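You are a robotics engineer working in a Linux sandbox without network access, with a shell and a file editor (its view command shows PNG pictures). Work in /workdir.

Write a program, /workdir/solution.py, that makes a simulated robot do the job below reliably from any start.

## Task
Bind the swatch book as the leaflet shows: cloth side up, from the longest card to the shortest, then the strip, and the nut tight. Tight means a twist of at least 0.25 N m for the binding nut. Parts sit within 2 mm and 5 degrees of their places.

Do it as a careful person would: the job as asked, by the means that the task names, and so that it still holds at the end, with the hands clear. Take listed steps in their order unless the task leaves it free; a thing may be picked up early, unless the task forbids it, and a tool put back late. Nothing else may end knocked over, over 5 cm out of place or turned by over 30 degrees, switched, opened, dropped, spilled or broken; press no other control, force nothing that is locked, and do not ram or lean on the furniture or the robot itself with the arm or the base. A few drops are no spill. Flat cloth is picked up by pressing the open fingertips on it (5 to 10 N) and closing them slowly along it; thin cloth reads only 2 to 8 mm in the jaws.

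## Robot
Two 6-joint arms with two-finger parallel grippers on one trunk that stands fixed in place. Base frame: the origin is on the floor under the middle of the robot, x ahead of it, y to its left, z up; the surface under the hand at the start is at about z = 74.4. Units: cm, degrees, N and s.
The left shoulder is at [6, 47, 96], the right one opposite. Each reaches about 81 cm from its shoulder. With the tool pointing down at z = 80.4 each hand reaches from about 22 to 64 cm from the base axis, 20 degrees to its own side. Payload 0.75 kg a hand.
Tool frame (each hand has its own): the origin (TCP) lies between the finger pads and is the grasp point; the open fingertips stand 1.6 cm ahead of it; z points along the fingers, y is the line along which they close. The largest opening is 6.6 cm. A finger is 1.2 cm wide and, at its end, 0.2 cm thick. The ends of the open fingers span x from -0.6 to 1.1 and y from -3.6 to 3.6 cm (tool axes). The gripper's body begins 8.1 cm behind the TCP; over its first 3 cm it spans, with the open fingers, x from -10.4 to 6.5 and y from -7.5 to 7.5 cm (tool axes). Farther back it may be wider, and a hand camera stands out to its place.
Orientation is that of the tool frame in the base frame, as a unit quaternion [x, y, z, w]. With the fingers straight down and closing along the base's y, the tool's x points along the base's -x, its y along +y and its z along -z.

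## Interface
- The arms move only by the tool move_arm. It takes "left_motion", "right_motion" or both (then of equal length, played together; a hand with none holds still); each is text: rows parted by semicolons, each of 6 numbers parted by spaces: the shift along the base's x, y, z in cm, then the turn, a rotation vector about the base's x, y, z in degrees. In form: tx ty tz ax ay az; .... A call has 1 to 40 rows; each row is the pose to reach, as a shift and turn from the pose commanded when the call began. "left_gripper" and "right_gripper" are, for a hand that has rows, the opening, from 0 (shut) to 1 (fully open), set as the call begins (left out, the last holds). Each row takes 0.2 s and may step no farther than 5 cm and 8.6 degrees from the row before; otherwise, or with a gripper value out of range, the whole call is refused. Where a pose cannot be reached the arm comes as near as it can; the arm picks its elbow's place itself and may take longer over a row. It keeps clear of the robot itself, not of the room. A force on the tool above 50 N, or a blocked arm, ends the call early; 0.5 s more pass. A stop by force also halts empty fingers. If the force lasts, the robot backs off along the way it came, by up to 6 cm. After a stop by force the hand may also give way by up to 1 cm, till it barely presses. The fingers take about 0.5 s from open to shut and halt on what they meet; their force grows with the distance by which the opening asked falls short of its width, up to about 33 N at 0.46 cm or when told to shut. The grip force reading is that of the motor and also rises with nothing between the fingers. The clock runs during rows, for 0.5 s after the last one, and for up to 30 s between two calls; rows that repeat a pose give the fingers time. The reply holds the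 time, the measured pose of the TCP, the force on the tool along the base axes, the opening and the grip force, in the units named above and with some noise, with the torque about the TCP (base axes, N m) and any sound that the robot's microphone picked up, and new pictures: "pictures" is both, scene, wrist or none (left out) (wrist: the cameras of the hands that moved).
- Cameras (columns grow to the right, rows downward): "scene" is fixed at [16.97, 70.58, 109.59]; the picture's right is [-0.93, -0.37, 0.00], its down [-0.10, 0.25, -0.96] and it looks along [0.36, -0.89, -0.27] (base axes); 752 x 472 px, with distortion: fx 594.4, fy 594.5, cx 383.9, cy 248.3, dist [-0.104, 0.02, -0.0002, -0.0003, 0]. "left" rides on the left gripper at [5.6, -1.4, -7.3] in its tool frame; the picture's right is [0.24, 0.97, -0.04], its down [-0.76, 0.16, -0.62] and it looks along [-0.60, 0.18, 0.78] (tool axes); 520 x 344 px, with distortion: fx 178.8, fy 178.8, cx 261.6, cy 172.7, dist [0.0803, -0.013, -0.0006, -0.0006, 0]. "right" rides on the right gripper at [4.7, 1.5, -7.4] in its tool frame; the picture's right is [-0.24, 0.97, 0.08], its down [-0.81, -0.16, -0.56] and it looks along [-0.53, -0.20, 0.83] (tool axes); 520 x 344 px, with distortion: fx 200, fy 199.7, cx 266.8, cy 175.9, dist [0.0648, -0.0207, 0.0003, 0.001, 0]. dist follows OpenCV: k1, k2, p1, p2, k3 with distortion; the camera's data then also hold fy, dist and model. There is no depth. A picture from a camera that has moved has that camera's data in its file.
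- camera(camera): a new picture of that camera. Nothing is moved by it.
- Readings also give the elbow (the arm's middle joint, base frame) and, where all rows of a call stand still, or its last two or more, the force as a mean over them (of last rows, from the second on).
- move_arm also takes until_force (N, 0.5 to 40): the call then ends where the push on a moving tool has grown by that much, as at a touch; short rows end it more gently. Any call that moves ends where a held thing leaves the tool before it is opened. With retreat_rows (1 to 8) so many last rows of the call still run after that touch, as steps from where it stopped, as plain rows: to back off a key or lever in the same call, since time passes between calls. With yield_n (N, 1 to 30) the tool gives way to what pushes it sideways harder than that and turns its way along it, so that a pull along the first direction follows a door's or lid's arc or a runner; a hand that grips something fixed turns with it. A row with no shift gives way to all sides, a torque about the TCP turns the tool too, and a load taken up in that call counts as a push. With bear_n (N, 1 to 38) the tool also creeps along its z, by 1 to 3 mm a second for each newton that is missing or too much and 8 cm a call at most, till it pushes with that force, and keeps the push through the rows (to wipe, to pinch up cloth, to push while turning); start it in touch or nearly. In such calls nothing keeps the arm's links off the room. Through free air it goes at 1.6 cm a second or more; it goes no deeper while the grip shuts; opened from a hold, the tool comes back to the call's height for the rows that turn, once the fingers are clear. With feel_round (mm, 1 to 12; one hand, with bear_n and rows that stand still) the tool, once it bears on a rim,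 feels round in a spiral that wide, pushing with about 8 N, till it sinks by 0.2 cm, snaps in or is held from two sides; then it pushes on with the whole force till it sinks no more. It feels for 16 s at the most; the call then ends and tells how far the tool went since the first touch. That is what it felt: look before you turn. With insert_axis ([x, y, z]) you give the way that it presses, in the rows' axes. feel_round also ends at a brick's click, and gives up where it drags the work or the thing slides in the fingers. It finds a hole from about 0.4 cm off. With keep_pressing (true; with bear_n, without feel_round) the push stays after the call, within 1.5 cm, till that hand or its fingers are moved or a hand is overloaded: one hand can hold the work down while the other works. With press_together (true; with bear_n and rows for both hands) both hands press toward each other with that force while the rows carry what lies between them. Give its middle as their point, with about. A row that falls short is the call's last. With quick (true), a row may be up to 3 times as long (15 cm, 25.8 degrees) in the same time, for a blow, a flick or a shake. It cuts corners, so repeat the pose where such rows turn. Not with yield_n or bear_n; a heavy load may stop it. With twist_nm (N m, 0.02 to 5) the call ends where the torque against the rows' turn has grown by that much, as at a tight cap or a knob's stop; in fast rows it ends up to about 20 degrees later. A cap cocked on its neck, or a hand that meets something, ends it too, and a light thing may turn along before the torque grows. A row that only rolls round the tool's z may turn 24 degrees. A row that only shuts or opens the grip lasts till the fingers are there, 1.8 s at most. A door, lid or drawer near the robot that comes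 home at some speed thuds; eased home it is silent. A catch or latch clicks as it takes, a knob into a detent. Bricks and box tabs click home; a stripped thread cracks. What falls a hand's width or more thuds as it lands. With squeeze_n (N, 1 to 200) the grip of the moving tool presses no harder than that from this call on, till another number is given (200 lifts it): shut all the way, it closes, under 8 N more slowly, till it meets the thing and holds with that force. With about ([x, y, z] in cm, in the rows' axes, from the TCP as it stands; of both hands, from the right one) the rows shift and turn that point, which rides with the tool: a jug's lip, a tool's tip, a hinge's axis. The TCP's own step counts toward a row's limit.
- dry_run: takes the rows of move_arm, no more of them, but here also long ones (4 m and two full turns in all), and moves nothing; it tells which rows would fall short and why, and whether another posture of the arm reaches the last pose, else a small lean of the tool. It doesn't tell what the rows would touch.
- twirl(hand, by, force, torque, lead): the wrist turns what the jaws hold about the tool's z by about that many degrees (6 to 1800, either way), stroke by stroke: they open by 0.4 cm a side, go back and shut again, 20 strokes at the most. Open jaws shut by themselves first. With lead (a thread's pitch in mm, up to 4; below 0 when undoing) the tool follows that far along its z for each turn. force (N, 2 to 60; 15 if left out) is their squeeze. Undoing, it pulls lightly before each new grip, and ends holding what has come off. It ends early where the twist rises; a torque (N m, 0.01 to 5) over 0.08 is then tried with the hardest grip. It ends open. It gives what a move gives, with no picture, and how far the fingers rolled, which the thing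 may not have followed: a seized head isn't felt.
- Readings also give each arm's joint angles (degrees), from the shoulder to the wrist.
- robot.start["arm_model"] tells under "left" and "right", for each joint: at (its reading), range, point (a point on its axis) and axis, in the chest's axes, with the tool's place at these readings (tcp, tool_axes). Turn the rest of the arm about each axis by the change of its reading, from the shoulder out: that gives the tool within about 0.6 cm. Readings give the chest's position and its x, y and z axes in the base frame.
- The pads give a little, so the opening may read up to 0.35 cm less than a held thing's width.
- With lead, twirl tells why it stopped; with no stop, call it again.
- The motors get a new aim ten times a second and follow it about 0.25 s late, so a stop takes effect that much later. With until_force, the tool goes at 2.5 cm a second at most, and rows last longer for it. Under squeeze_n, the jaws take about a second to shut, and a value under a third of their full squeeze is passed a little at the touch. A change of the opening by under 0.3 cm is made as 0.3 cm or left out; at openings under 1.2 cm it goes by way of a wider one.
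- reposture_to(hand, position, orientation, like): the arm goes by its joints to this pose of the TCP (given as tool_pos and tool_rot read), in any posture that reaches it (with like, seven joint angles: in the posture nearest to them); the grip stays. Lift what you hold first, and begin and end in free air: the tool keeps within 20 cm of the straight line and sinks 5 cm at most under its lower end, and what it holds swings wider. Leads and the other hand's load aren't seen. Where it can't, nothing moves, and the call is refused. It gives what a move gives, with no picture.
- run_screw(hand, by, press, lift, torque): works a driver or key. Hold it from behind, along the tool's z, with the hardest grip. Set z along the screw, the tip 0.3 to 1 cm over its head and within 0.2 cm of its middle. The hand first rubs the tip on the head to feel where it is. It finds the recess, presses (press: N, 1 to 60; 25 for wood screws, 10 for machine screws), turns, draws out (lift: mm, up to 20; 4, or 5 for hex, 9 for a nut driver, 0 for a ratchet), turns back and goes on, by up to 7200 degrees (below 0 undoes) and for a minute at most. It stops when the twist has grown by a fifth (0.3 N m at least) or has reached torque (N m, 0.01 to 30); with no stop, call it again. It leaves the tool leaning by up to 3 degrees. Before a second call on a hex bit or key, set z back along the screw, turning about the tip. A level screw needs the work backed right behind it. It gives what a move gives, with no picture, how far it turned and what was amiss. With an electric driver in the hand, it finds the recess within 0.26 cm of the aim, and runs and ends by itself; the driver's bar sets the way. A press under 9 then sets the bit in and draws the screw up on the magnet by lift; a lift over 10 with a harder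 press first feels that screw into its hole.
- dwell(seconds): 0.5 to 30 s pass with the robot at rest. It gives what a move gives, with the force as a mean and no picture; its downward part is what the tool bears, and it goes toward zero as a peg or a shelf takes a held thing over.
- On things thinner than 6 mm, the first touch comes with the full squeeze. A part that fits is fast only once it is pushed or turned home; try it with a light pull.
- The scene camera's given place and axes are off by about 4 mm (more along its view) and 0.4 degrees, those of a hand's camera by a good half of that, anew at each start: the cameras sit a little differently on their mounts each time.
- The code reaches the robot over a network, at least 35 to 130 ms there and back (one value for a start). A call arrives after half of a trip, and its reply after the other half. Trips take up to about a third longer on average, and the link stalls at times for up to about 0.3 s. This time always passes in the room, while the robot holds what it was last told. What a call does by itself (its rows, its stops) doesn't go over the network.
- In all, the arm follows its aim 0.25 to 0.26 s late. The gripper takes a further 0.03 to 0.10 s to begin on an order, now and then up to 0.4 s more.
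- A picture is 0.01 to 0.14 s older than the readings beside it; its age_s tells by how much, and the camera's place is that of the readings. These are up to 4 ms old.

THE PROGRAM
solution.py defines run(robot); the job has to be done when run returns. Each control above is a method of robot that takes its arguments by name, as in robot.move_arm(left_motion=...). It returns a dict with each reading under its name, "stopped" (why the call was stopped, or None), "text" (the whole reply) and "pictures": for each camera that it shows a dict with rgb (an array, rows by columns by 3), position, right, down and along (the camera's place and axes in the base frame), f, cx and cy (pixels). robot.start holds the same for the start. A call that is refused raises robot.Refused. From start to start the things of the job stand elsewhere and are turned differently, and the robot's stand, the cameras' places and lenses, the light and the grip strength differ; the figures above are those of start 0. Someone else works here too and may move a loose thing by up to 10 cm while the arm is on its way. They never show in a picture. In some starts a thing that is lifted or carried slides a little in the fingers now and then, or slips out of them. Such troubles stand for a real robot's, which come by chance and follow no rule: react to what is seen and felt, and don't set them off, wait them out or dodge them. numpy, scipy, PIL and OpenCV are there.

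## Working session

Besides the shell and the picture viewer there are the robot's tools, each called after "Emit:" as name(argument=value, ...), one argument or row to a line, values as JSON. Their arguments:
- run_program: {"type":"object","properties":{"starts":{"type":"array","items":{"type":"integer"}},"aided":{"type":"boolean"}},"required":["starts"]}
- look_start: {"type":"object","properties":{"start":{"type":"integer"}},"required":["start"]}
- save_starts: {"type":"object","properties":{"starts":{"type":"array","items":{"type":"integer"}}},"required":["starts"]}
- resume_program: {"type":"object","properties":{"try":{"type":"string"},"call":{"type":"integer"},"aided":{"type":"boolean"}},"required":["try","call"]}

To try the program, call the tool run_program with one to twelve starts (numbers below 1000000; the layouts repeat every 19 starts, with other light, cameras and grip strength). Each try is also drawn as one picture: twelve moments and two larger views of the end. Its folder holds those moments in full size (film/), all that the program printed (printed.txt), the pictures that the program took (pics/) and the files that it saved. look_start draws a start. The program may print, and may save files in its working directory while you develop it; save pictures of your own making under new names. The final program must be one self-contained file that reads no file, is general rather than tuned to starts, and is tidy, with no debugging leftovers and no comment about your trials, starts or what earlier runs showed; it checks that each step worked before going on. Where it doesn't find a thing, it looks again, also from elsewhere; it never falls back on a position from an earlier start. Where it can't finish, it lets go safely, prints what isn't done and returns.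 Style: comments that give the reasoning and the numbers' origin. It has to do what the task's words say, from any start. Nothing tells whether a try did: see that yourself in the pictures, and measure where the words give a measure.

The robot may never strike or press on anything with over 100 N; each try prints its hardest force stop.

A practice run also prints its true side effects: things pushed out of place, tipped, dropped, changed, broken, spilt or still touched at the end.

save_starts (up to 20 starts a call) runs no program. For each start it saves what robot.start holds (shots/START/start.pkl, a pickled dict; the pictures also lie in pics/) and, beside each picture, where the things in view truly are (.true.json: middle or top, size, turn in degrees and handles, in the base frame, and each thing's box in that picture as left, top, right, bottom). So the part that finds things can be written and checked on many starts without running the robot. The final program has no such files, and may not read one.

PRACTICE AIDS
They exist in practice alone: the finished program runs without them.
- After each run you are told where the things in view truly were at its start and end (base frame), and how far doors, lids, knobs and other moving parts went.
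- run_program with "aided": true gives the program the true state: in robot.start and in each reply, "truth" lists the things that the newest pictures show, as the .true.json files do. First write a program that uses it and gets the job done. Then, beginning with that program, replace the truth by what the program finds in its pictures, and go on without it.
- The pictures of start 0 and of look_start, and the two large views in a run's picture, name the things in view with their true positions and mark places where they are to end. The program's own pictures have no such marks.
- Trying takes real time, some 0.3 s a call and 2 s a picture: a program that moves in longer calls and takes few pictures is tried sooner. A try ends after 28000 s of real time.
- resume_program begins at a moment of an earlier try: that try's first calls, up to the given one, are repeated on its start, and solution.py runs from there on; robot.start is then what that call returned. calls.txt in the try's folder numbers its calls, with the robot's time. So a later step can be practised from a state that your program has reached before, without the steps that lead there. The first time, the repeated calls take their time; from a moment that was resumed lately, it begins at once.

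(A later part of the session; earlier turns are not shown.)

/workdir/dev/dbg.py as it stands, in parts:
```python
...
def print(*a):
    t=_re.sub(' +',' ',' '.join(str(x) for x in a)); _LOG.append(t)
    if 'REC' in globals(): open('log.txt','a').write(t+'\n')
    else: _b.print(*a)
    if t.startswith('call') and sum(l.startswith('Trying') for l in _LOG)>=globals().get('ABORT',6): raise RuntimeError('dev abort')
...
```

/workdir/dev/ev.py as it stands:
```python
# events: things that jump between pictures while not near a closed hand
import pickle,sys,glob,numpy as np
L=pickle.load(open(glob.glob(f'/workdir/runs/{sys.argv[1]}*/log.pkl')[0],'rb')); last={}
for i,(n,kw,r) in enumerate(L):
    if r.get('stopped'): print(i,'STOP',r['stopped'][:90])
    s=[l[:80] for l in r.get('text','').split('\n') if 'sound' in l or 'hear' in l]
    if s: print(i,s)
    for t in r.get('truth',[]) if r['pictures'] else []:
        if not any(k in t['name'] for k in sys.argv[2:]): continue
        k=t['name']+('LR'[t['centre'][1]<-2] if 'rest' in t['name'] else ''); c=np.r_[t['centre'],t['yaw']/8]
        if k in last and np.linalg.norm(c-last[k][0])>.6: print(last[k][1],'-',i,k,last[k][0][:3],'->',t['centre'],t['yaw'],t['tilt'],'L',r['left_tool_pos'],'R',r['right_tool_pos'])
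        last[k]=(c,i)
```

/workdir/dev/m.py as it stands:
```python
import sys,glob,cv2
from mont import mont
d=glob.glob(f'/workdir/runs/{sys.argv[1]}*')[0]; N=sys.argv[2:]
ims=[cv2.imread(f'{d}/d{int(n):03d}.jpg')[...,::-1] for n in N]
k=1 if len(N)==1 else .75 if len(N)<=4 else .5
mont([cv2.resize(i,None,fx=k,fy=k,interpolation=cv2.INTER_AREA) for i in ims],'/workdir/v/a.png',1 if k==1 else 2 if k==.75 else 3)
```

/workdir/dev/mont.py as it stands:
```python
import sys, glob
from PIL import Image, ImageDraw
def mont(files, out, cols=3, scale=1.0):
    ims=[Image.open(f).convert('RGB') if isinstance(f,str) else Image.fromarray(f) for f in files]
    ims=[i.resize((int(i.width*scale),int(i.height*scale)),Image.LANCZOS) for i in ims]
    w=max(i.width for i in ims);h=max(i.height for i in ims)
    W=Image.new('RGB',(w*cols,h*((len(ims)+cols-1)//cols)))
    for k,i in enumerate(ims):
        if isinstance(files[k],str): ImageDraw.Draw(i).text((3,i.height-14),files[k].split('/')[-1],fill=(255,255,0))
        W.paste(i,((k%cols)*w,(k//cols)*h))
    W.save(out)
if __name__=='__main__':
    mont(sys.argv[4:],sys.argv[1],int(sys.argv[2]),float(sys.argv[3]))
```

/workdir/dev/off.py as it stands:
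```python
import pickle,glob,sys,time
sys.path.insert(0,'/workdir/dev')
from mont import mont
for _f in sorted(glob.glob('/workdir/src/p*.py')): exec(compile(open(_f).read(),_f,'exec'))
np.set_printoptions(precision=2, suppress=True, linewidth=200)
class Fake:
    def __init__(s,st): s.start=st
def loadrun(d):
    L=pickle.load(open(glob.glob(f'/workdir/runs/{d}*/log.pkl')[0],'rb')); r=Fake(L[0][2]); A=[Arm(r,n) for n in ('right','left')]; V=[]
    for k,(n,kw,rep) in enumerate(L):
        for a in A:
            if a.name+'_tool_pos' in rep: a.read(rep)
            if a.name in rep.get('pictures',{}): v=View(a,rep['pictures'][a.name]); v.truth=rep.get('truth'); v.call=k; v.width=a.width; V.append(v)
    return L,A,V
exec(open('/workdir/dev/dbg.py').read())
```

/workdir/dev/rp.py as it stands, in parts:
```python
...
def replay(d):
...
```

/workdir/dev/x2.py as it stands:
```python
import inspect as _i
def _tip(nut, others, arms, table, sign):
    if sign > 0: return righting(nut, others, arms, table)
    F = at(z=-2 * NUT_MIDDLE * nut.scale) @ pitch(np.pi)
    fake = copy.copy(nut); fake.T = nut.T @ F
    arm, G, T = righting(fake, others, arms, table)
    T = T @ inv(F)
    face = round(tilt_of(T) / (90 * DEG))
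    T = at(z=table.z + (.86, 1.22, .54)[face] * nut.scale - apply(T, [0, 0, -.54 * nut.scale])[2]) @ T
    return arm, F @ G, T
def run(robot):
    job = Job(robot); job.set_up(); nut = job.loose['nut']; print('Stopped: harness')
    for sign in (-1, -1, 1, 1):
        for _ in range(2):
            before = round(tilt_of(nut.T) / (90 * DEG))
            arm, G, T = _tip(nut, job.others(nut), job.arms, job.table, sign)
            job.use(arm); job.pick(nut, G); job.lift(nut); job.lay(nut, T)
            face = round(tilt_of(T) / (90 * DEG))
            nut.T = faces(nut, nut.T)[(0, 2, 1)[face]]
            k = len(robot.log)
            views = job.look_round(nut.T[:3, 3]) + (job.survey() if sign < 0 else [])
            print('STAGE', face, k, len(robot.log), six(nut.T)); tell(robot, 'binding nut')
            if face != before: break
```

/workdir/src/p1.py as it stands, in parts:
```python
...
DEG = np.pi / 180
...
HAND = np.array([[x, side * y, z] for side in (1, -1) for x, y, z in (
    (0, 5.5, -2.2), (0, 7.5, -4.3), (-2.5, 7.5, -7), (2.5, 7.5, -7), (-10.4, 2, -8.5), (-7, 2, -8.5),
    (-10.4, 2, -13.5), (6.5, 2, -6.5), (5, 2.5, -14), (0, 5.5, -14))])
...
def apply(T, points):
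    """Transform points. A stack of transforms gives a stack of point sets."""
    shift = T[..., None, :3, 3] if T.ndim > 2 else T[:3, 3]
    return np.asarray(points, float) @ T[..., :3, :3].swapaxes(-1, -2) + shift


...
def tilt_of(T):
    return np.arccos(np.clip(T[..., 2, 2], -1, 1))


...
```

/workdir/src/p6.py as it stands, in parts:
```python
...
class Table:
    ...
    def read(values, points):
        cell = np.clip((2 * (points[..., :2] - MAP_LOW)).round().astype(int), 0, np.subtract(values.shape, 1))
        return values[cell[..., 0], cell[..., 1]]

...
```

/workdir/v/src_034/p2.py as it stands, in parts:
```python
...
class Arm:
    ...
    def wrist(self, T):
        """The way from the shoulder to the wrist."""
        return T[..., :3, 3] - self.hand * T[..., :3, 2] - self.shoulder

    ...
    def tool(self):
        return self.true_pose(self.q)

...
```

Emit:
run_program(
  starts=[15,5,11,0],
  aided=true,
)

```text
start 15: the program ran to its end; ended at 452 s after 266 calls; force stops 0; side effects: none; picture: runs/036_start15/film.png
truly, at the start (base frame, cm): swatch book back middle [39.6, 6.4, 75.9], turned -92.0 degrees; green satin swatch middle [50.7, -3.2, 75.7], turned -74.0 degrees; cream cotton swatch middle [37.7, 23.8, 75.7], turned -86.0 degrees; red satin swatch middle [54.1, -11.1, 75.7], turned -89.0 degrees; grey wool swatch middle [38.2, -13.7, 75.7], turned -74.0 degrees; purple lining swatch middle [54.6, 25.6, 75.7], turned 92.0 degrees; black crepe swatch middle [35.0, -5.7, 75.7], turned 87.0 degrees; binding strip middle [52.7, 17.6, 75.9], turned -10.0 degrees; binding nut middle [31.5, -12.2, 75.1], turned 148.0 degrees; card rest middle [46.0, -8.3, 74.8], turned -81.0 degrees; orange tray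 middle [41.7, -27.6, 75.3], turned -144.0 degrees; card rest middle [45.1, 20.1, 74.8], turned -82.0 degrees; tension nut middle [35.5, -43.0, 74.7], turned -77.0 degrees; jar lid middle [41.2, 42.8, 75.2], turned -31.0 degrees
truly, at the end (base frame, cm): swatch book back middle [39.6, 6.4, 75.9], turned -92.0 degrees; green satin swatch middle [50.7, -3.2, 75.7], turned -74.0 degrees; cream cotton swatch middle [37.7, 23.8, 75.7], turned -86.0 degrees; red satin swatch middle [54.1, -11.1, 75.7], turned -89.0 degrees; grey wool swatch middle [38.2, -13.7, 75.7], turned -74.0 degrees; purple lining swatch middle [54.6, 25.6, 75.7], turned 92.0 degrees; black crepe swatch middle [35.0, -5.7, 75.7], turned 87.0 degrees; binding strip middle [52.7, 17.6, 75.9], turned -10.0 degrees; binding nut middle [31.0, -37.2, 74.7], turned 105.0 degrees; tension nut middle [35.5, -43.0, 74.7], turned -77.0 degrees; orange tray middle [43.2, -30.7, 75.3], turned -129.0 degrees; bobbin winder middle [49.0, -54.5, 78.7], turned -117.0 degrees; card rest middle [45.1, 20.1, 74.8], turned -82.0 degrees; nozzle slider middle [36.0, 55.8, 75.4], turned -94.0 degrees; card rest middle [46.0, -8.3, 74.8], turned -81.0 degrees; puffer bulb middle [57.3, 46.4, 76.9], turned -62.0 degrees
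VERDICT  green OFF  cream OFF  red OFF  grey OFF  purple OFF  black OFF  strip OFF  nut OFF  [] ['Stopped: harness']

start 5: the program ran to its end; ended at 462 s after 268 calls; force stops 0; side effects: winder leaflet was pushed out of place; picture: runs/036_start5/film.png
truly, at the start (base frame, cm): swatch book back middle [43.4, -12.8, 76.7], turned -75.0 degrees; green satin swatch middle [55.2, 8.8, 76.2], turned 57.0 degrees; cream cotton swatch middle [41.6, -25.0, 76.2], turned -104.0 degrees; red satin swatch middle [50.9, 0.5, 76.2], turned -127.0 degrees; grey wool swatch middle [39.8, 10.1, 76.2], turned -138.0 degrees; purple lining swatch middle [57.0, -26.4, 76.2], turned 94.0 degrees; black crepe swatch middle [43.4, 18.8, 76.2], turned -138.0 degrees; binding strip middle [52.2, -34.2, 76.4], turned -152.0 degrees; binding nut middle [30.2, -24.0, 75.2], turned -13.0 degrees; card rest middle [48.0, -30.0, 75.2], turned -96.0 degrees; card rest middle [48.6, 8.7, 75.2], turned -130.0 degrees; orange tray middle [37.8, -52.5, 75.7], turned -107.0 degrees; leaflet middle [80.2, -19.1, 88.4], turned -108.0 degrees; jar lid middle [48.0, 26.3, 75.7], turned -108.0 degrees; nozzle slider middle [43.5, 34.9, 75.8], turned -95.0 degrees
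truly, at the end (base frame, cm): swatch book back middle [43.4, -12.8, 76.7], turned -75.0 degrees; green satin swatch middle [55.2, 8.8, 76.2], turned 57.0 degrees; cream cotton swatch middle [41.6, -25.0, 76.2], turned -104.0 degrees; red satin swatch middle [50.9, 0.5, 76.2], turned -127.0 degrees; grey wool swatch middle [39.8, 10.1, 76.2], turned -138.0 degrees; purple lining swatch middle [57.0, -26.4, 76.2], turned 94.0 degrees; black crepe swatch middle [43.4, 18.8, 76.2], turned -138.0 degrees; binding strip middle [52.2, -34.2, 76.4], turned -152.0 degrees; binding nut middle [54.9, -48.7, 75.2], turned -49.0 degrees; orange tray middle [37.8, -52.5, 75.7], turned -107.0 degrees; bobbin winder middle [45.6, -70.6, 79.8], turned -72.0 degrees; card rest middle [48.0, -30.0, 75.2], turned -96.0 degrees; nozzle slider middle [43.5, 34.9, 75.8], turned -95.0 degrees; tension nut middle [30.0, -65.9, 75.3], turned -52.0 degrees; jar lid middle [48.0, 26.3, 75.7], turned -108.0 degrees; leaflet middle [67.7, -84.9, 88.4], turned -68.0 degrees
VERDICT  green OFF  cream OFF  red OFF  grey OFF  purple OFF  black OFF  strip OFF  nut OFF  [] ['Stopped: harness']

start 11: the program ran to its end; ended at 109 s after 51 calls; force stops 0; side effects: none; picture: runs/036_start11/film.png
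truly, at the start (base frame, cm): swatch book back middle [38.1, -6.6, 75.2], turned -101.0 degrees; green satin swatch middle [38.0, 14.8, 74.8], turned 97.0 degrees; cream cotton swatch middle [27.3, -23.5, 74.8], turned 89.0 degrees; red satin swatch middle [39.4, 4.8, 74.8], turned 95.0 degrees; grey wool swatch middle [25.6, 4.7, 74.8], turned 94.0 degrees; purple lining swatch middle [41.6, -27.3, 74.8], turned 67.0 degrees; black crepe swatch middle [23.7, 14.8, 74.8], turned 85.0 degrees; binding strip middle [35.8, -34.9, 75.1], turned -105.0 degrees; binding nut middle [43.9, -23.6, 73.9], turned -103.0 degrees; card rest middle [33.0, 9.8, 73.8], turned -91.0 degrees; card rest middle [32.0, -29.0, 73.8], turned -105.0 degrees; leaflet middle [62.4, -23.9, 86.7], turned -99.0 degrees; jar lid middle [43.4, 27.0, 74.2], turned -146.0 degrees; orange tray middle [24.1, -47.8, 74.3], turned -46.0 degrees; chalk jar middle [36.2, 34.5, 75.4], turned -118.0 degrees; puffer bulb middle [50.2, 33.8, 75.8], turned -106.0 degrees
truly, at the end (base frame, cm): swatch book back middle [38.1, -6.6, 75.2], turned -101.0 degrees; green satin swatch middle [38.0, 14.8, 74.8], turned 97.0 degrees; cream cotton swatch middle [27.3, -23.5, 74.8], turned 89.0 degrees; red satin swatch middle [39.4, 4.8, 74.8], turned 95.0 degrees; grey wool swatch middle [25.6, 4.7, 74.8], turned 94.0 degrees; purple lining swatch middle [41.6, -27.3, 74.8], turned 67.0 degrees; black crepe swatch middle [23.7, 14.8, 74.8], turned 85.0 degrees; binding strip middle [35.8, -34.9, 75.1], turned -105.0 degrees; binding nut middle [43.9, -23.6, 73.9], turned -103.0 degrees; card rest middle [32.0, -29.0, 73.8], turned -105.0 degrees; leaflet middle [62.4, -23.9, 86.7], turned -99.0 degrees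; nozzle slider middle [29.5, 39.4, 74.3], turned -139.0 degrees; chalk jar middle [36.2, 34.5, 75.4], turned -118.0 degrees; jar lid middle [43.4, 27.0, 74.2], turned -146.0 degrees; orange tray middle [24.1, -47.8, 74.3], turned -46.0 degrees; puffer bulb middle [50.2, 33.8, 75.8], turned -106.0 degrees
Traceback (most recent call last):
  File "solution.py", line 1915, in run
    _run0(rec)
    ~~~~~^^^^^
  File "solution.py", line 1889, in run
    job.use(arm); job.pick(nut, G); job.lift(nut); job.lay(nut, T)
                  ~~~~~~~~^^^^^^^^
  File "solution.py", line 1414, in pick
    self.track(part, arm.look())
    ~~~~~~~~~~^^^^^^^^^^^^^^^^^^
  File "solution.py", line 1329, in track
    raise Lost(part)
<run_path>.Lost: the nut is not where it was

VERDICT  green OFF  cream OFF  red OFF  grey OFF  purple OFF  black OFF  strip OFF  nut OFF  [] ['Stopped: harness']

start 0: the program ran to its end; ended at 459 s after 273 calls; force stops 0; side effects: none; picture: runs/036_start0/film.png
truly, at the start (base frame, cm): swatch book back middle [48.1, -1.4, 76.6], turned -94.0 degrees; green satin swatch middle [55.0, -11.3, 76.3], turned -87.0 degrees; cream cotton swatch middle [43.7, 16.6, 76.3], turned 85.0 degrees; red satin swatch middle [57.8, -19.5, 76.3], turned 102.0 degrees; grey wool swatch middle [43.6, -19.8, 76.3], turned -87.0 degrees; purple lining swatch middle [58.8, 16.5, 76.3], turned -73.0 degrees; black crepe swatch middle [41.1, -11.3, 76.3], turned 97.0 degrees; binding strip middle [55.3, 7.7, 76.5], turned -88.0 degrees; binding nut middle [45.9, -27.9, 75.1], turned -15.0 degrees; card rest middle [50.6, -15.6, 75.3], turned -87.0 degrees; card rest middle [50.0, 11.9, 75.3], turned -88.0 degrees; orange tray middle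 [56.3, -37.5, 75.7], turned -29.0 degrees
truly, at the end (base frame, cm): swatch book back middle [48.1, -1.4, 76.6], turned -94.0 degrees; green satin swatch middle [55.0, -11.3, 76.3], turned -87.0 degrees; cream cotton swatch middle [43.7, 16.6, 76.3], turned 85.0 degrees; red satin swatch middle [57.8, -19.5, 76.3], turned 102.0 degrees; grey wool swatch middle [43.6, -19.8, 76.3], turned -87.0 degrees; purple lining swatch middle [58.8, 16.5, 76.3], turned -73.0 degrees; black crepe swatch middle [41.1, -11.3, 76.3], turned 97.0 degrees; binding strip middle [55.3, 7.7, 76.5], turned -88.0 degrees; binding nut middle [45.8, -48.0, 75.1], turned 165.0 degrees; tension nut middle [46.4, -60.9, 75.2], turned -57.0 degrees; bobbin winder middle [60.3, -58.5, 79.6], turned -122.0 degrees; orange tray middle [56.3, -37.5, 75.7], turned -29.0 degrees; jar lid middle [52.8, 33.7, 75.6], turned -106.0 degrees; puffer bulb middle [53.6, 43.9, 77.4], turned -92.0 degrees; card rest middle [50.6, -15.6, 75.3], turned -87.0 degrees; card rest middle [50.0, 11.9, 75.3], turned -88.0 degrees
VERDICT  green OFF  cream OFF  red OFF  grey OFF  purple OFF  black OFF  strip OFF  nut OFF  [] ['Stopped: harness']
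```

```bash
cd /workdir; for s in 15 5 0 11; do echo == $s; cut -c1-130 runs/036_start$s/log.txt | awk '/^ track/{printf " t%s",$NF; next} {print}' ; done
```

```text
== 15
back [(0.17, np.float64(0.931))]
Stopped: harness
righting 26.8 right 8 4 1.11 [ 31. -37. 75.55 0. 0. 0. ]
 t0.84 t0.82 t0.88 err [ 0.07 0.17 -0.16] [-3.2, -4.3, 3.8] lack 0.00
 hand [ 0.04 0.18 0.07 -0.4 0.03 -0.19] 0.78 2.21
 hand [ 0.05 -0.01 -0.03 0. -0. 0. ] 0.83 2.21
STAGE 1 71 120 [ 31.39 -37.33 75.04 46.72 80.93 -46.72]
 truth [('binding nut', [31.0, -36.9, 75.2], -150.0, 90)]
righting 14.4 right 8 0 0.11 [ 31. -37. 75.21 0. 0. 120. ]
 t0.75 t0.82 t0.59 err [ 0.06 0.13 -0.03] [-2.7, -2.7, 5.3] lack 0.00
 hand [-0.31 -0.05 -0.41 -0.12 0.08 0.13] 0.60 2.18
 hand [ 0.16 0.38 -0.14 0.11 -0.14 -0.12] 0.67 2.18
STAGE 2 148 197 [ 31.2 -36.98 73.91 90. 155.88 -0. ]
 truth [('binding nut', [31.3, -37.1, 74.7], -67.0, 180)]
righting 26.0 right 0 5 1.11 [ 31. -37. 75.55 0. 0. -30. ]
 t0.92 t0.75 t0.79 err [-0.03 0.28 -0.14] [-4.3, -0.7, 11.6] lack 0.00
 hand [-0. -0.03 -0.06 -0. 0. -0. ] 0.66 2.18
 hand [-0.21 -0.04 -0.57 0.19 -0.18 -0.07] 0.66 2.18
STAGE 1 225 235 [ 31.52 -37.32 75.04 46.72 80.93 -46.72]
 truth [('binding nut', [31.4, -37.3, 75.1], 29.0, 90)]
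righting 14.0 right 0 6 0.11 [ 31. -37. 75.21 0. 0. -60. ]
 t0.80 t0.65 t0.71 err [-0.07 0.11 -0.11] [-5.4, 0.3, 3.9] lack 0.00
 hand [ 0.04 0.03 -0.03 -0. 0. -0. ] 0.60 2.18
 hand [-0.26 0.42 -0.08 -0.09 -0.19 -0.12] 0.46 2.18
STAGE 0 257 267 [ 31.18 -36.91 75.21 0. 0. -60. ]
 truth [('binding nut', [31.0, -37.2, 74.7], 105.0, 0)]
== 5
back [(0.22, np.float64(1.061))]
Stopped: harness
righting 26.4 right 0 10 1.11 [ 52. -46. 76.27 -0. -0. -170. ]
 t0.96 t0.94 t0.84 err [-0.02 0.07 0.1 ] [-0.5, -0.4, 3.0] lack 0.00
 hand [ 0.01 -0.01 0.05 -0. -0. 0. ] 0.79 2.52
 hand [ 0.22 -0.09 -0.64 -0.08 -0.2 0.12] 0.62 2.52
STAGE 1 71 121 [ 51.65 -45.59 75.7 -97.52 45.48 97.52]
 truth [('binding nut', [51.6, -45.5, 75.8], -140.0, 90)]
righting 13.5 right 8 0 0.11 [ 55. -48. 75.89 0. 0. 120. ]
 t0.69 t0.48 t0.55 err [ 0.01 -0.05 -0.12] [-11.2, 1.4, 3.1] lack 0.00
 hand [-0.1 -0. 0.05 0. 0. -0. ] 0.55 2.7
 hand [ 0.22 -0.05 0.42 0.03 0.16 -0.05] 0.73 2.69
STAGE 2 151 201 [ 55.1 -48.1 74.4 90. 155.88 -0. ]
 truth [('binding nut', [55.0, -48.2, 75.2], 86.0, 180)]
righting 25.4 right 8 6 1.11 [ 55. -48. 76.27 0. 0. -60. ]
 t0.94 t0.68 t0.82 err [-0. 0.04 -0.03] [-3.8, 0.9, 6.6] lack 0.00
 hand [ 0.68 0.08 -0.2 -0.31 -0.08 -0.25] 0.69 2.53
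 hand [-0.49 -0.12 0.2 0.2 -0.19 0.17] 0.67 2.53
STAGE 1 227 237 [ 54.98 -47.6 75.7 -90.73 52.38 90.73]
 truth [('binding nut', [54.9, -48.5, 75.8], 29.0, 90)]
righting 13.4 right 8 0 0.11 [ 55. -48. 75.89 0. 0. 120. ]
 t0.96 t0.84 t0.73 err [ 0.14 -0.05 0.09] [1.7, 1.0, 2.5] lack 0.00
 hand [0.02 0.1 0.12 0. 0. 0. ] 0.70 2.69
 hand [ 0.19 0.06 -0.43 0.2 0.24 0.21] 0.75 2.67
STAGE 0 259 269 [ 54.98 -48.1 75.89 0. 0. 120. ]
 truth [('binding nut', [54.9, -48.7, 75.2], -49.0, 0)]
== 0
back [(0.21, np.float64(1.03))]
Stopped: harness
righting 25.9 right 8 4 1.11 [ 43. -37. 76.02 0. 0. -30. ]
 t0.82 t0.85 t0.88 err [ 0.03 0.06 -0.11] [-5.2, -3.9, 3.8] lack 0.00
 hand [ 0.07 0.08 0.07 -0. -0. -0. ] 0.72 2.42
 hand [ 0.01 0.15 0.04 -0.36 -0.08 -0.08] 0.85 2.42
STAGE 1 70 120 [ 43.24 -37.59 75.46 69.28 69.28 -69.28]
 truth [('binding nut', [43.2, -36.8, 75.7], 0.0, 90)]
righting 13.7 right 8 0 0.11 [ 46. -48. 75.64 0. 0. -60. ]
 t0.88 t0.87 t0.75 err [ 0.06 0.08 -0.19] [-4.8, -3.8, 3.7] lack 0.00
 hand [ 0.04 0.18 -0.04 -0. 0. 0. ] 0.65 2.42
 hand [-0.03 0.05 -0.08 0. 0. -0. ] 0.63 2.42
STAGE 2 150 201 [ 46.1 -47.92 74.2 -155.88 90. 0. ]
 truth [('binding nut', [46.2, -48.0, 75.1], -105.0, 180)]
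righting 25.3 right 0 6 1.11 [ 46. -48. 76.02 0. 0. 120. ]
 t0.75 t0.65 t0.58 err [ 0.02 -0.15 -0.02] [0.2, -0.7, 3.3] lack 0.00
 hand [-0. -0.05 0.07 0. 0. -0. ] 0.67 2.42
 hand [ 0. -0.02 0.1 0. 0. -0. ] 0.58 2.42
STAGE 1 227 239 [ 45.79 -47.6 75.46 -90.73 52.38 90.73]
 truth [('binding nut', [46.1, -48.0, 75.6], -150.0, 90)]
righting 13.3 right 0 6 0.11 [ 46. -48. 75.64 0. 0. 120. ]
 t0.60 t0.60 t0.60 err [-0.04 -0.02 0.08] [-3.0, -1.7, 4.5] lack 0.00
 hand [-0.43 0.04 0.14 -0.14 -0.1 -0.18] 0.65 2.42
 hand [ 0.33 -0.13 -0.15 0.17 -0.14 0.19] 0.68 2.42
STAGE 0 262 274 [ 46.04 -48.09 75.64 0. 0. 120. ]
 truth [('binding nut', [45.8, -48.0, 75.1], 165.0, 0)]
== 11
back [(0.18, np.float64(1.048))]
Stopped: harness
righting 26.2 right 8 8 1.11 [ 39. -48. 74.88 0. 0. 20. ]
 t0.35
```

```bash
cd /workdir && python3 dev/ev.py 036_start15 tray "binding nut" | cut -c1-190; echo; python3 dev/ev.py 036_start5 leaflet "binding nut" | cut -c1-190 | tail -30
```

```text
55 - 60 binding nut [ 31.5 -12.2  75.1] -> [31.5, -12.2, 79.9] 147.0 1 L [23.57, 33.67, 96.34] R [31.1, -11.34, 81.57]
60 - 66 binding nut [ 31.5 -12.2  79.9] -> [30.8, -36.9, 79.5] -171.0 81 L [23.57, 33.67, 96.34] R [31.42, -37.9, 80.8]
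60 - 66 orange tray [ 41.7 -27.6  75.3] -> [43.2, -30.7, 75.3] -129.0 0 L [23.57, 33.67, 96.34] R [31.42, -37.9, 80.8]
66 - 73 binding nut [ 30.8 -36.9  79.5] -> [31.0, -36.9, 75.2] -150.0 90 L [23.56, 33.67, 96.34] R [22.8, -40.94, 87.79]
132 - 137 binding nut [ 31.  -36.9  75.2] -> [31.2, -36.7, 80.1] -152.0 90 L [23.48, 33.51, 96.37] R [31.3, -36.43, 81.34]
137 - 143 binding nut [ 31.2 -36.7  80.1] -> [31.2, -36.6, 79.6] -74.0 169 L [23.48, 33.51, 96.37] R [31.66, -37.39, 80.11]
143 - 150 binding nut [ 31.2 -36.6  79.6] -> [31.3, -37.1, 74.7] -67.0 180 L [23.47, 33.51, 96.37] R [22.59, -40.68, 87.89]
208 - 214 binding nut [ 31.3 -37.1  74.7] -> [31.0, -37.0, 79.6] -67.0 180 L [23.58, 33.63, 96.39] R [31.18, -37.98, 80.4]
214 - 220 binding nut [ 31.  -37.   79.6] -> [30.8, -37.0, 79.9] -3.0 100 L [23.58, 33.63, 96.39] R [30.86, -36.46, 81.25]
220 - 228 binding nut [ 30.8 -37.   79.9] -> [31.4, -37.3, 75.1] 29.0 90 L [23.58, 33.64, 96.38] R [22.84, -40.92, 87.79]
241 - 246 binding nut [ 31.4 -37.3  75.1] -> [31.4, -37.2, 80.1] 30.0 90 L [23.58, 33.64, 96.38] R [32.02, -38.3, 80.98]
246 - 252 binding nut [ 31.4 -37.2  80.1] -> [31.0, -37.0, 79.5] 104.0 11 L [23.58, 33.64, 96.38] R [31.0, -36.48, 81.11]
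252 - 260 binding nut [ 31.  -37.   79.5] -> [31.0, -37.2, 74.7] 105.0 0 L [23.58, 33.64, 96.38] R [22.67, -40.77, 87.72]

54 - 60 binding nut [ 30.2 -24.   75.2] -> [30.1, -24.1, 80.1] -13.0 0 L [24.39, 33.75, 96.26] R [30.13, -22.5, 81.48]
60 - 66 binding nut [ 30.1 -24.1  80.1] -> [52.3, -46.5, 80.5] -152.0 78 L [24.39, 33.75, 96.26] R [52.24, -44.84, 82.2]
20 - 66 leaflet [ 80.2 -19.1  88.4] -> [70.1, -79.6, 88.4] -74.0 0 L [24.39, 33.75, 96.26] R [52.24, -44.84, 82.2]
66 - 74 binding nut [ 52.3 -46.5  80.5] -> [51.6, -45.5, 75.8] -140.0 90 L [24.39, 33.75, 96.26] R [42.67, -45.96, 88.61]
66 - 76 leaflet [ 70.1 -79.6  88.4] -> [80.2, -19.1, 88.4] -108.0 0 L [24.39, 33.75, 96.26] R [50.02, -36.49, 88.64]
78 - 80 leaflet [ 80.2 -19.1  88.4] -> [70.1, -79.6, 88.4] -74.0 0 L [24.39, 33.75, 96.26] R [48.74, -49.4, 88.59]
80 - 86 leaflet [ 70.1 -79.6  88.4] -> [80.2, -19.1, 88.4] -108.0 0 L [24.38, 33.76, 96.26] R [49.17, -25.98, 96.07]
98 - 130 leaflet [ 80.2 -19.1  88.4] -> [70.1, -79.6, 88.4] -74.0 0 L [24.38, 33.72, 96.23] R [52.11, -46.78, 82.48]
134 - 139 binding nut [ 51.6 -45.5  75.8] -> [51.6, -45.4, 80.3] -140.0 90 L [24.38, 33.72, 96.23] R [51.84, -45.61, 81.08]
139 - 146 binding nut [ 51.6 -45.4  80.3] -> [55.0, -48.2, 80.4] 77.0 162 L [24.38, 33.72, 96.23] R [55.09, -48.88, 80.57]
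139 - 146 leaflet [ 70.1 -79.6  88.4] -> [67.6, -84.8, 88.4] -68.0 0 L [24.38, 33.72, 96.23] R [55.09, -48.88, 80.57]
146 - 154 binding nut [ 55.  -48.2  80.4] -> [55.0, -48.2, 75.2] 86.0 180 L [24.38, 33.72, 96.23] R [46.08, -47.92, 88.66]
146 - 156 leaflet [ 67.6 -84.8  88.4] -> [80.2, -19.1, 88.4] -108.0 0 L [24.38, 33.72, 96.23] R [53.91, -38.84, 88.48]
158 - 160 leaflet [ 80.2 -19.1  88.4] -> [67.7, -84.9, 88.4] -68.0 0 L [24.38, 33.72, 96.23] R [51.92, -51.81, 88.61]
160 - 166 leaflet [ 67.7 -84.9  88.4] -> [80.2, -19.1, 88.4] -108.0 0 L [24.37, 33.72, 96.23] R [49.32, -25.96, 96.06]
212 - 217 binding nut [ 55.  -48.2  75.2] -> [54.9, -48.3, 80.0] 86.0 180 L [24.45, 33.66, 96.22] R [55.02, -46.64, 81.52]
217 - 222 binding nut [ 54.9 -48.3  80. ] -> [54.8, -48.2, 79.9] 41.0 99 L [24.45, 33.66, 96.21] R [54.92, -48.88, 80.45]
217 - 222 leaflet [ 80.2 -19.1  88.4] -> [67.7, -84.9, 88.4] -68.0 0 L [24.45, 33.66, 96.21] R [54.92, -48.88, 80.45]
222 - 230 binding nut [ 54.8 -48.2  79.9] -> [54.9, -48.5, 75.8] 29.0 90 L [24.45, 33.66, 96.21] R [45.88, -47.45, 88.62]
222 - 232 leaflet [ 67.7 -84.9  88.4] -> [80.2, -19.1, 88.4] -108.0 0 L [24.45, 33.66, 96.21] R [53.75, -38.32, 88.65]
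234 - 236 leaflet [ 80.2 -19.1  88.4] -> [67.7, -84.9, 88.4] -68.0 0 L [24.45, 33.66, 96.21] R [51.75, -51.21, 88.6]
236 - 240 leaflet [ 67.7 -84.9  88.4] -> [80.2, -19.1, 88.4] -108.0 0 L [24.45, 33.66, 96.21] R [55.5, -46.74, 83.39]
244 - 249 binding nut [ 54.9 -48.5  75.8] -> [54.7, -48.5, 80.6] 30.0 90 L [24.45, 33.66, 96.21] R [54.72, -46.96, 81.92]
249 - 254 binding nut [ 54.7 -48.5  80.6] -> [55.0, -48.3, 80.3] -50.0 16 L [24.45, 33.66, 96.21] R [55.05, -48.79, 80.71]
249 - 254 leaflet [ 80.2 -19.1  88.4] -> [67.7, -84.9, 88.4] -68.0 0 L [24.45, 33.66, 96.21] R [55.05, -48.79, 80.71]
254 - 262 binding nut [ 55.  -48.3  80.3] -> [54.9, -48.7, 75.2] -49.0 0 L [24.45, 33.66, 96.21] R [45.9, -47.97, 88.72]
254 - 264 leaflet [ 67.7 -84.9  88.4] -> [80.2, -19.1, 88.4] -108.0 0 L [24.45, 33.66, 96.21] R [53.8, -38.92, 88.55]
266 - 268 leaflet [ 80.2 -19.1  88.4] -> [67.7, -84.9, 88.4] -68.0 0 L [24.45, 33.66, 96.21] R [51.95, -51.8, 88.63]
```

```bash
cd /workdir/dev && cat > a50.py <<'E'
from rp import *
for d,lo,hi in (('036_start15',59,70),('036_start5',138,149)):
    job,views=replay(d); L=job.robot.L; a=job.arms[0]; print(d,'table z %.1f'%job.table.z)
    for k in range(lo,hi):
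        r=L[k][2]; a.read(r); B=apply(a.tool,HAND); i=B[:,2].argmin(); w=a.shoulder+a.wrist(a.tool)
        print(k,'tcp',a.tool[:3,3].round(),'lean %.0f'%(180-tilt_of(a.tool)/DEG),'low',(B[i]-[0,0,job.table.z]).round(1),'h %.1f'%job.table.read(job.table.heights,B[i]),'wrist',w.round(),'F',r['right_force'])
E
python3 a50.py; python3 m.py 036_start11 1 >/dev/null
```

```text
back [(0.17, np.float64(0.931))]
036_start15 table z 73.9
59 tcp [ 31. -11.  81.] lean 40 low [27.5 -2.5  8.2] h 0.0 wrist [24. -1. 97.] F [3.9, 9.2, -6.1]
60 tcp [ 31. -11.  81.] lean 40 low [27.5 -2.5  8.2] h 0.0 wrist [24. -1. 97.] F [2.7, 7.3, -5.7]
61 tcp [ 31. -11.  83.] lean 40 low [24.2 -4.6 10.2] h 0.0 wrist [24. -0. 99.] F [1.1, 1.1, -6.0]
62 tcp [ 38. -21.  79.] lean 15 low [ 42.9 -17.3   7. ] h 0.0 wrist [ 38. -15.  99.] F [6.0, 8.0, -4.9]
63 tcp [ 38. -31.  79.] lean 15 low [ 42.9 -28.    6.9] h 10.6 wrist [ 42. -33.  99.] F [7.9, 3.3, -4.9]
64 tcp [ 32. -38.  84.] lean 40 low [ 36.5 -50.6   9.4] h 0.0 wrist [ 38. -49.  99.] F [6.0, 1.7, -4.6]
65 tcp [ 31. -38.  81.] lean 40 low [ 36.4 -50.6   6.7] h 0.0 wrist [ 38. -49.  96.] F [0.2, 0.1, 2.6]
66 tcp [ 31. -38.  81.] lean 41 low [ 36.3 -50.5   6.5] h 0.0 wrist [ 38. -49.  96.] F [-0.2, -0.7, 2.8]
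67 tcp [ 32. -38.  77.] lean 40 low [ 36.8 -50.5   3.3] h 0.0 wrist [ 38. -49.  93.] F [-0.8, -0.9, 3.6]
68 tcp [ 32. -38.  76.] lean 41 low [ 36.5 -50.4   2. ] h 0.0 wrist [ 38. -49.  91.] F [1.4, -1.4, 12.2]
69 tcp [ 32. -38.  76.] lean 41 low [ 36.4 -50.4   2. ] h 0.0 wrist [ 38. -49.  91.] F [-2.3, -0.2, -0.4]
back [(0.22, np.float64(1.061))]
036_start5 table z 74.4
138 tcp [ 52. -46.  81.] lean 40 low [ 58.9 -51.9   7.7] h 0.0 wrist [ 63. -52.  97.] F [17.9, -1.9, -6.0]
139 tcp [ 52. -46.  81.] lean 40 low [ 58.9 -51.9   7.7] h 0.0 wrist [ 63. -52.  97.] F [18.5, -1.7, -6.1]
140 tcp [ 52. -46.  84.] lean 41 low [ 60.9 -48.5  10. ] h 0.0 wrist [ 63. -52.  99.] F [1.4, -1.0, -5.3]
141 tcp [ 63. -47.  80.] lean 21 low [ 57.7 -48.5   7.6] h 0.0 wrist [ 63. -54.  99.] F [1.1, 0.3, -2.9]
142 tcp [ 64. -57.  79.] lean 5 low [ 60.  -53.    6.5] h 0.0 wrist [ 63. -56.  99.] F [-3.2, 0.6, -3.8]
143 tcp [ 55. -58.  80.] lean 21 low [ 56.6 -52.6   7.5] h 0.0 wrist [ 62. -58.  99.] F [10.8, -2.1, -5.4]
144 tcp [ 55. -49.  84.] lean 40 low [ 64.  -59.4   9.5] h 0.0 wrist [ 62. -60.  99.] F [-2.3, 0.7, -4.2]
145 tcp [ 55. -49.  81.] lean 40 low [ 64.  -59.5   6.6] h 0.0 wrist [ 62. -60.  96.] F [1.7, -0.6, 1.9]
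146 tcp [ 55. -49.  81.] lean 40 low [ 60.5 -61.5   6.5] h 0.0 wrist [ 62. -60.  96.] F [2.0, 0.1, 3.4]
147 tcp [ 56. -49.  78.] lean 39 low [ 60.7 -61.7   3.6] h 0.0 wrist [ 62. -60.  94.] F [-9.3, 2.5, 3.4]
148 tcp [ 56. -49.  77.] lean 40 low [ 60.6 -61.7   2.1] h 0.0 wrist [ 62. -60.  92.] F [-12.2, 2.9, 3.1]
```

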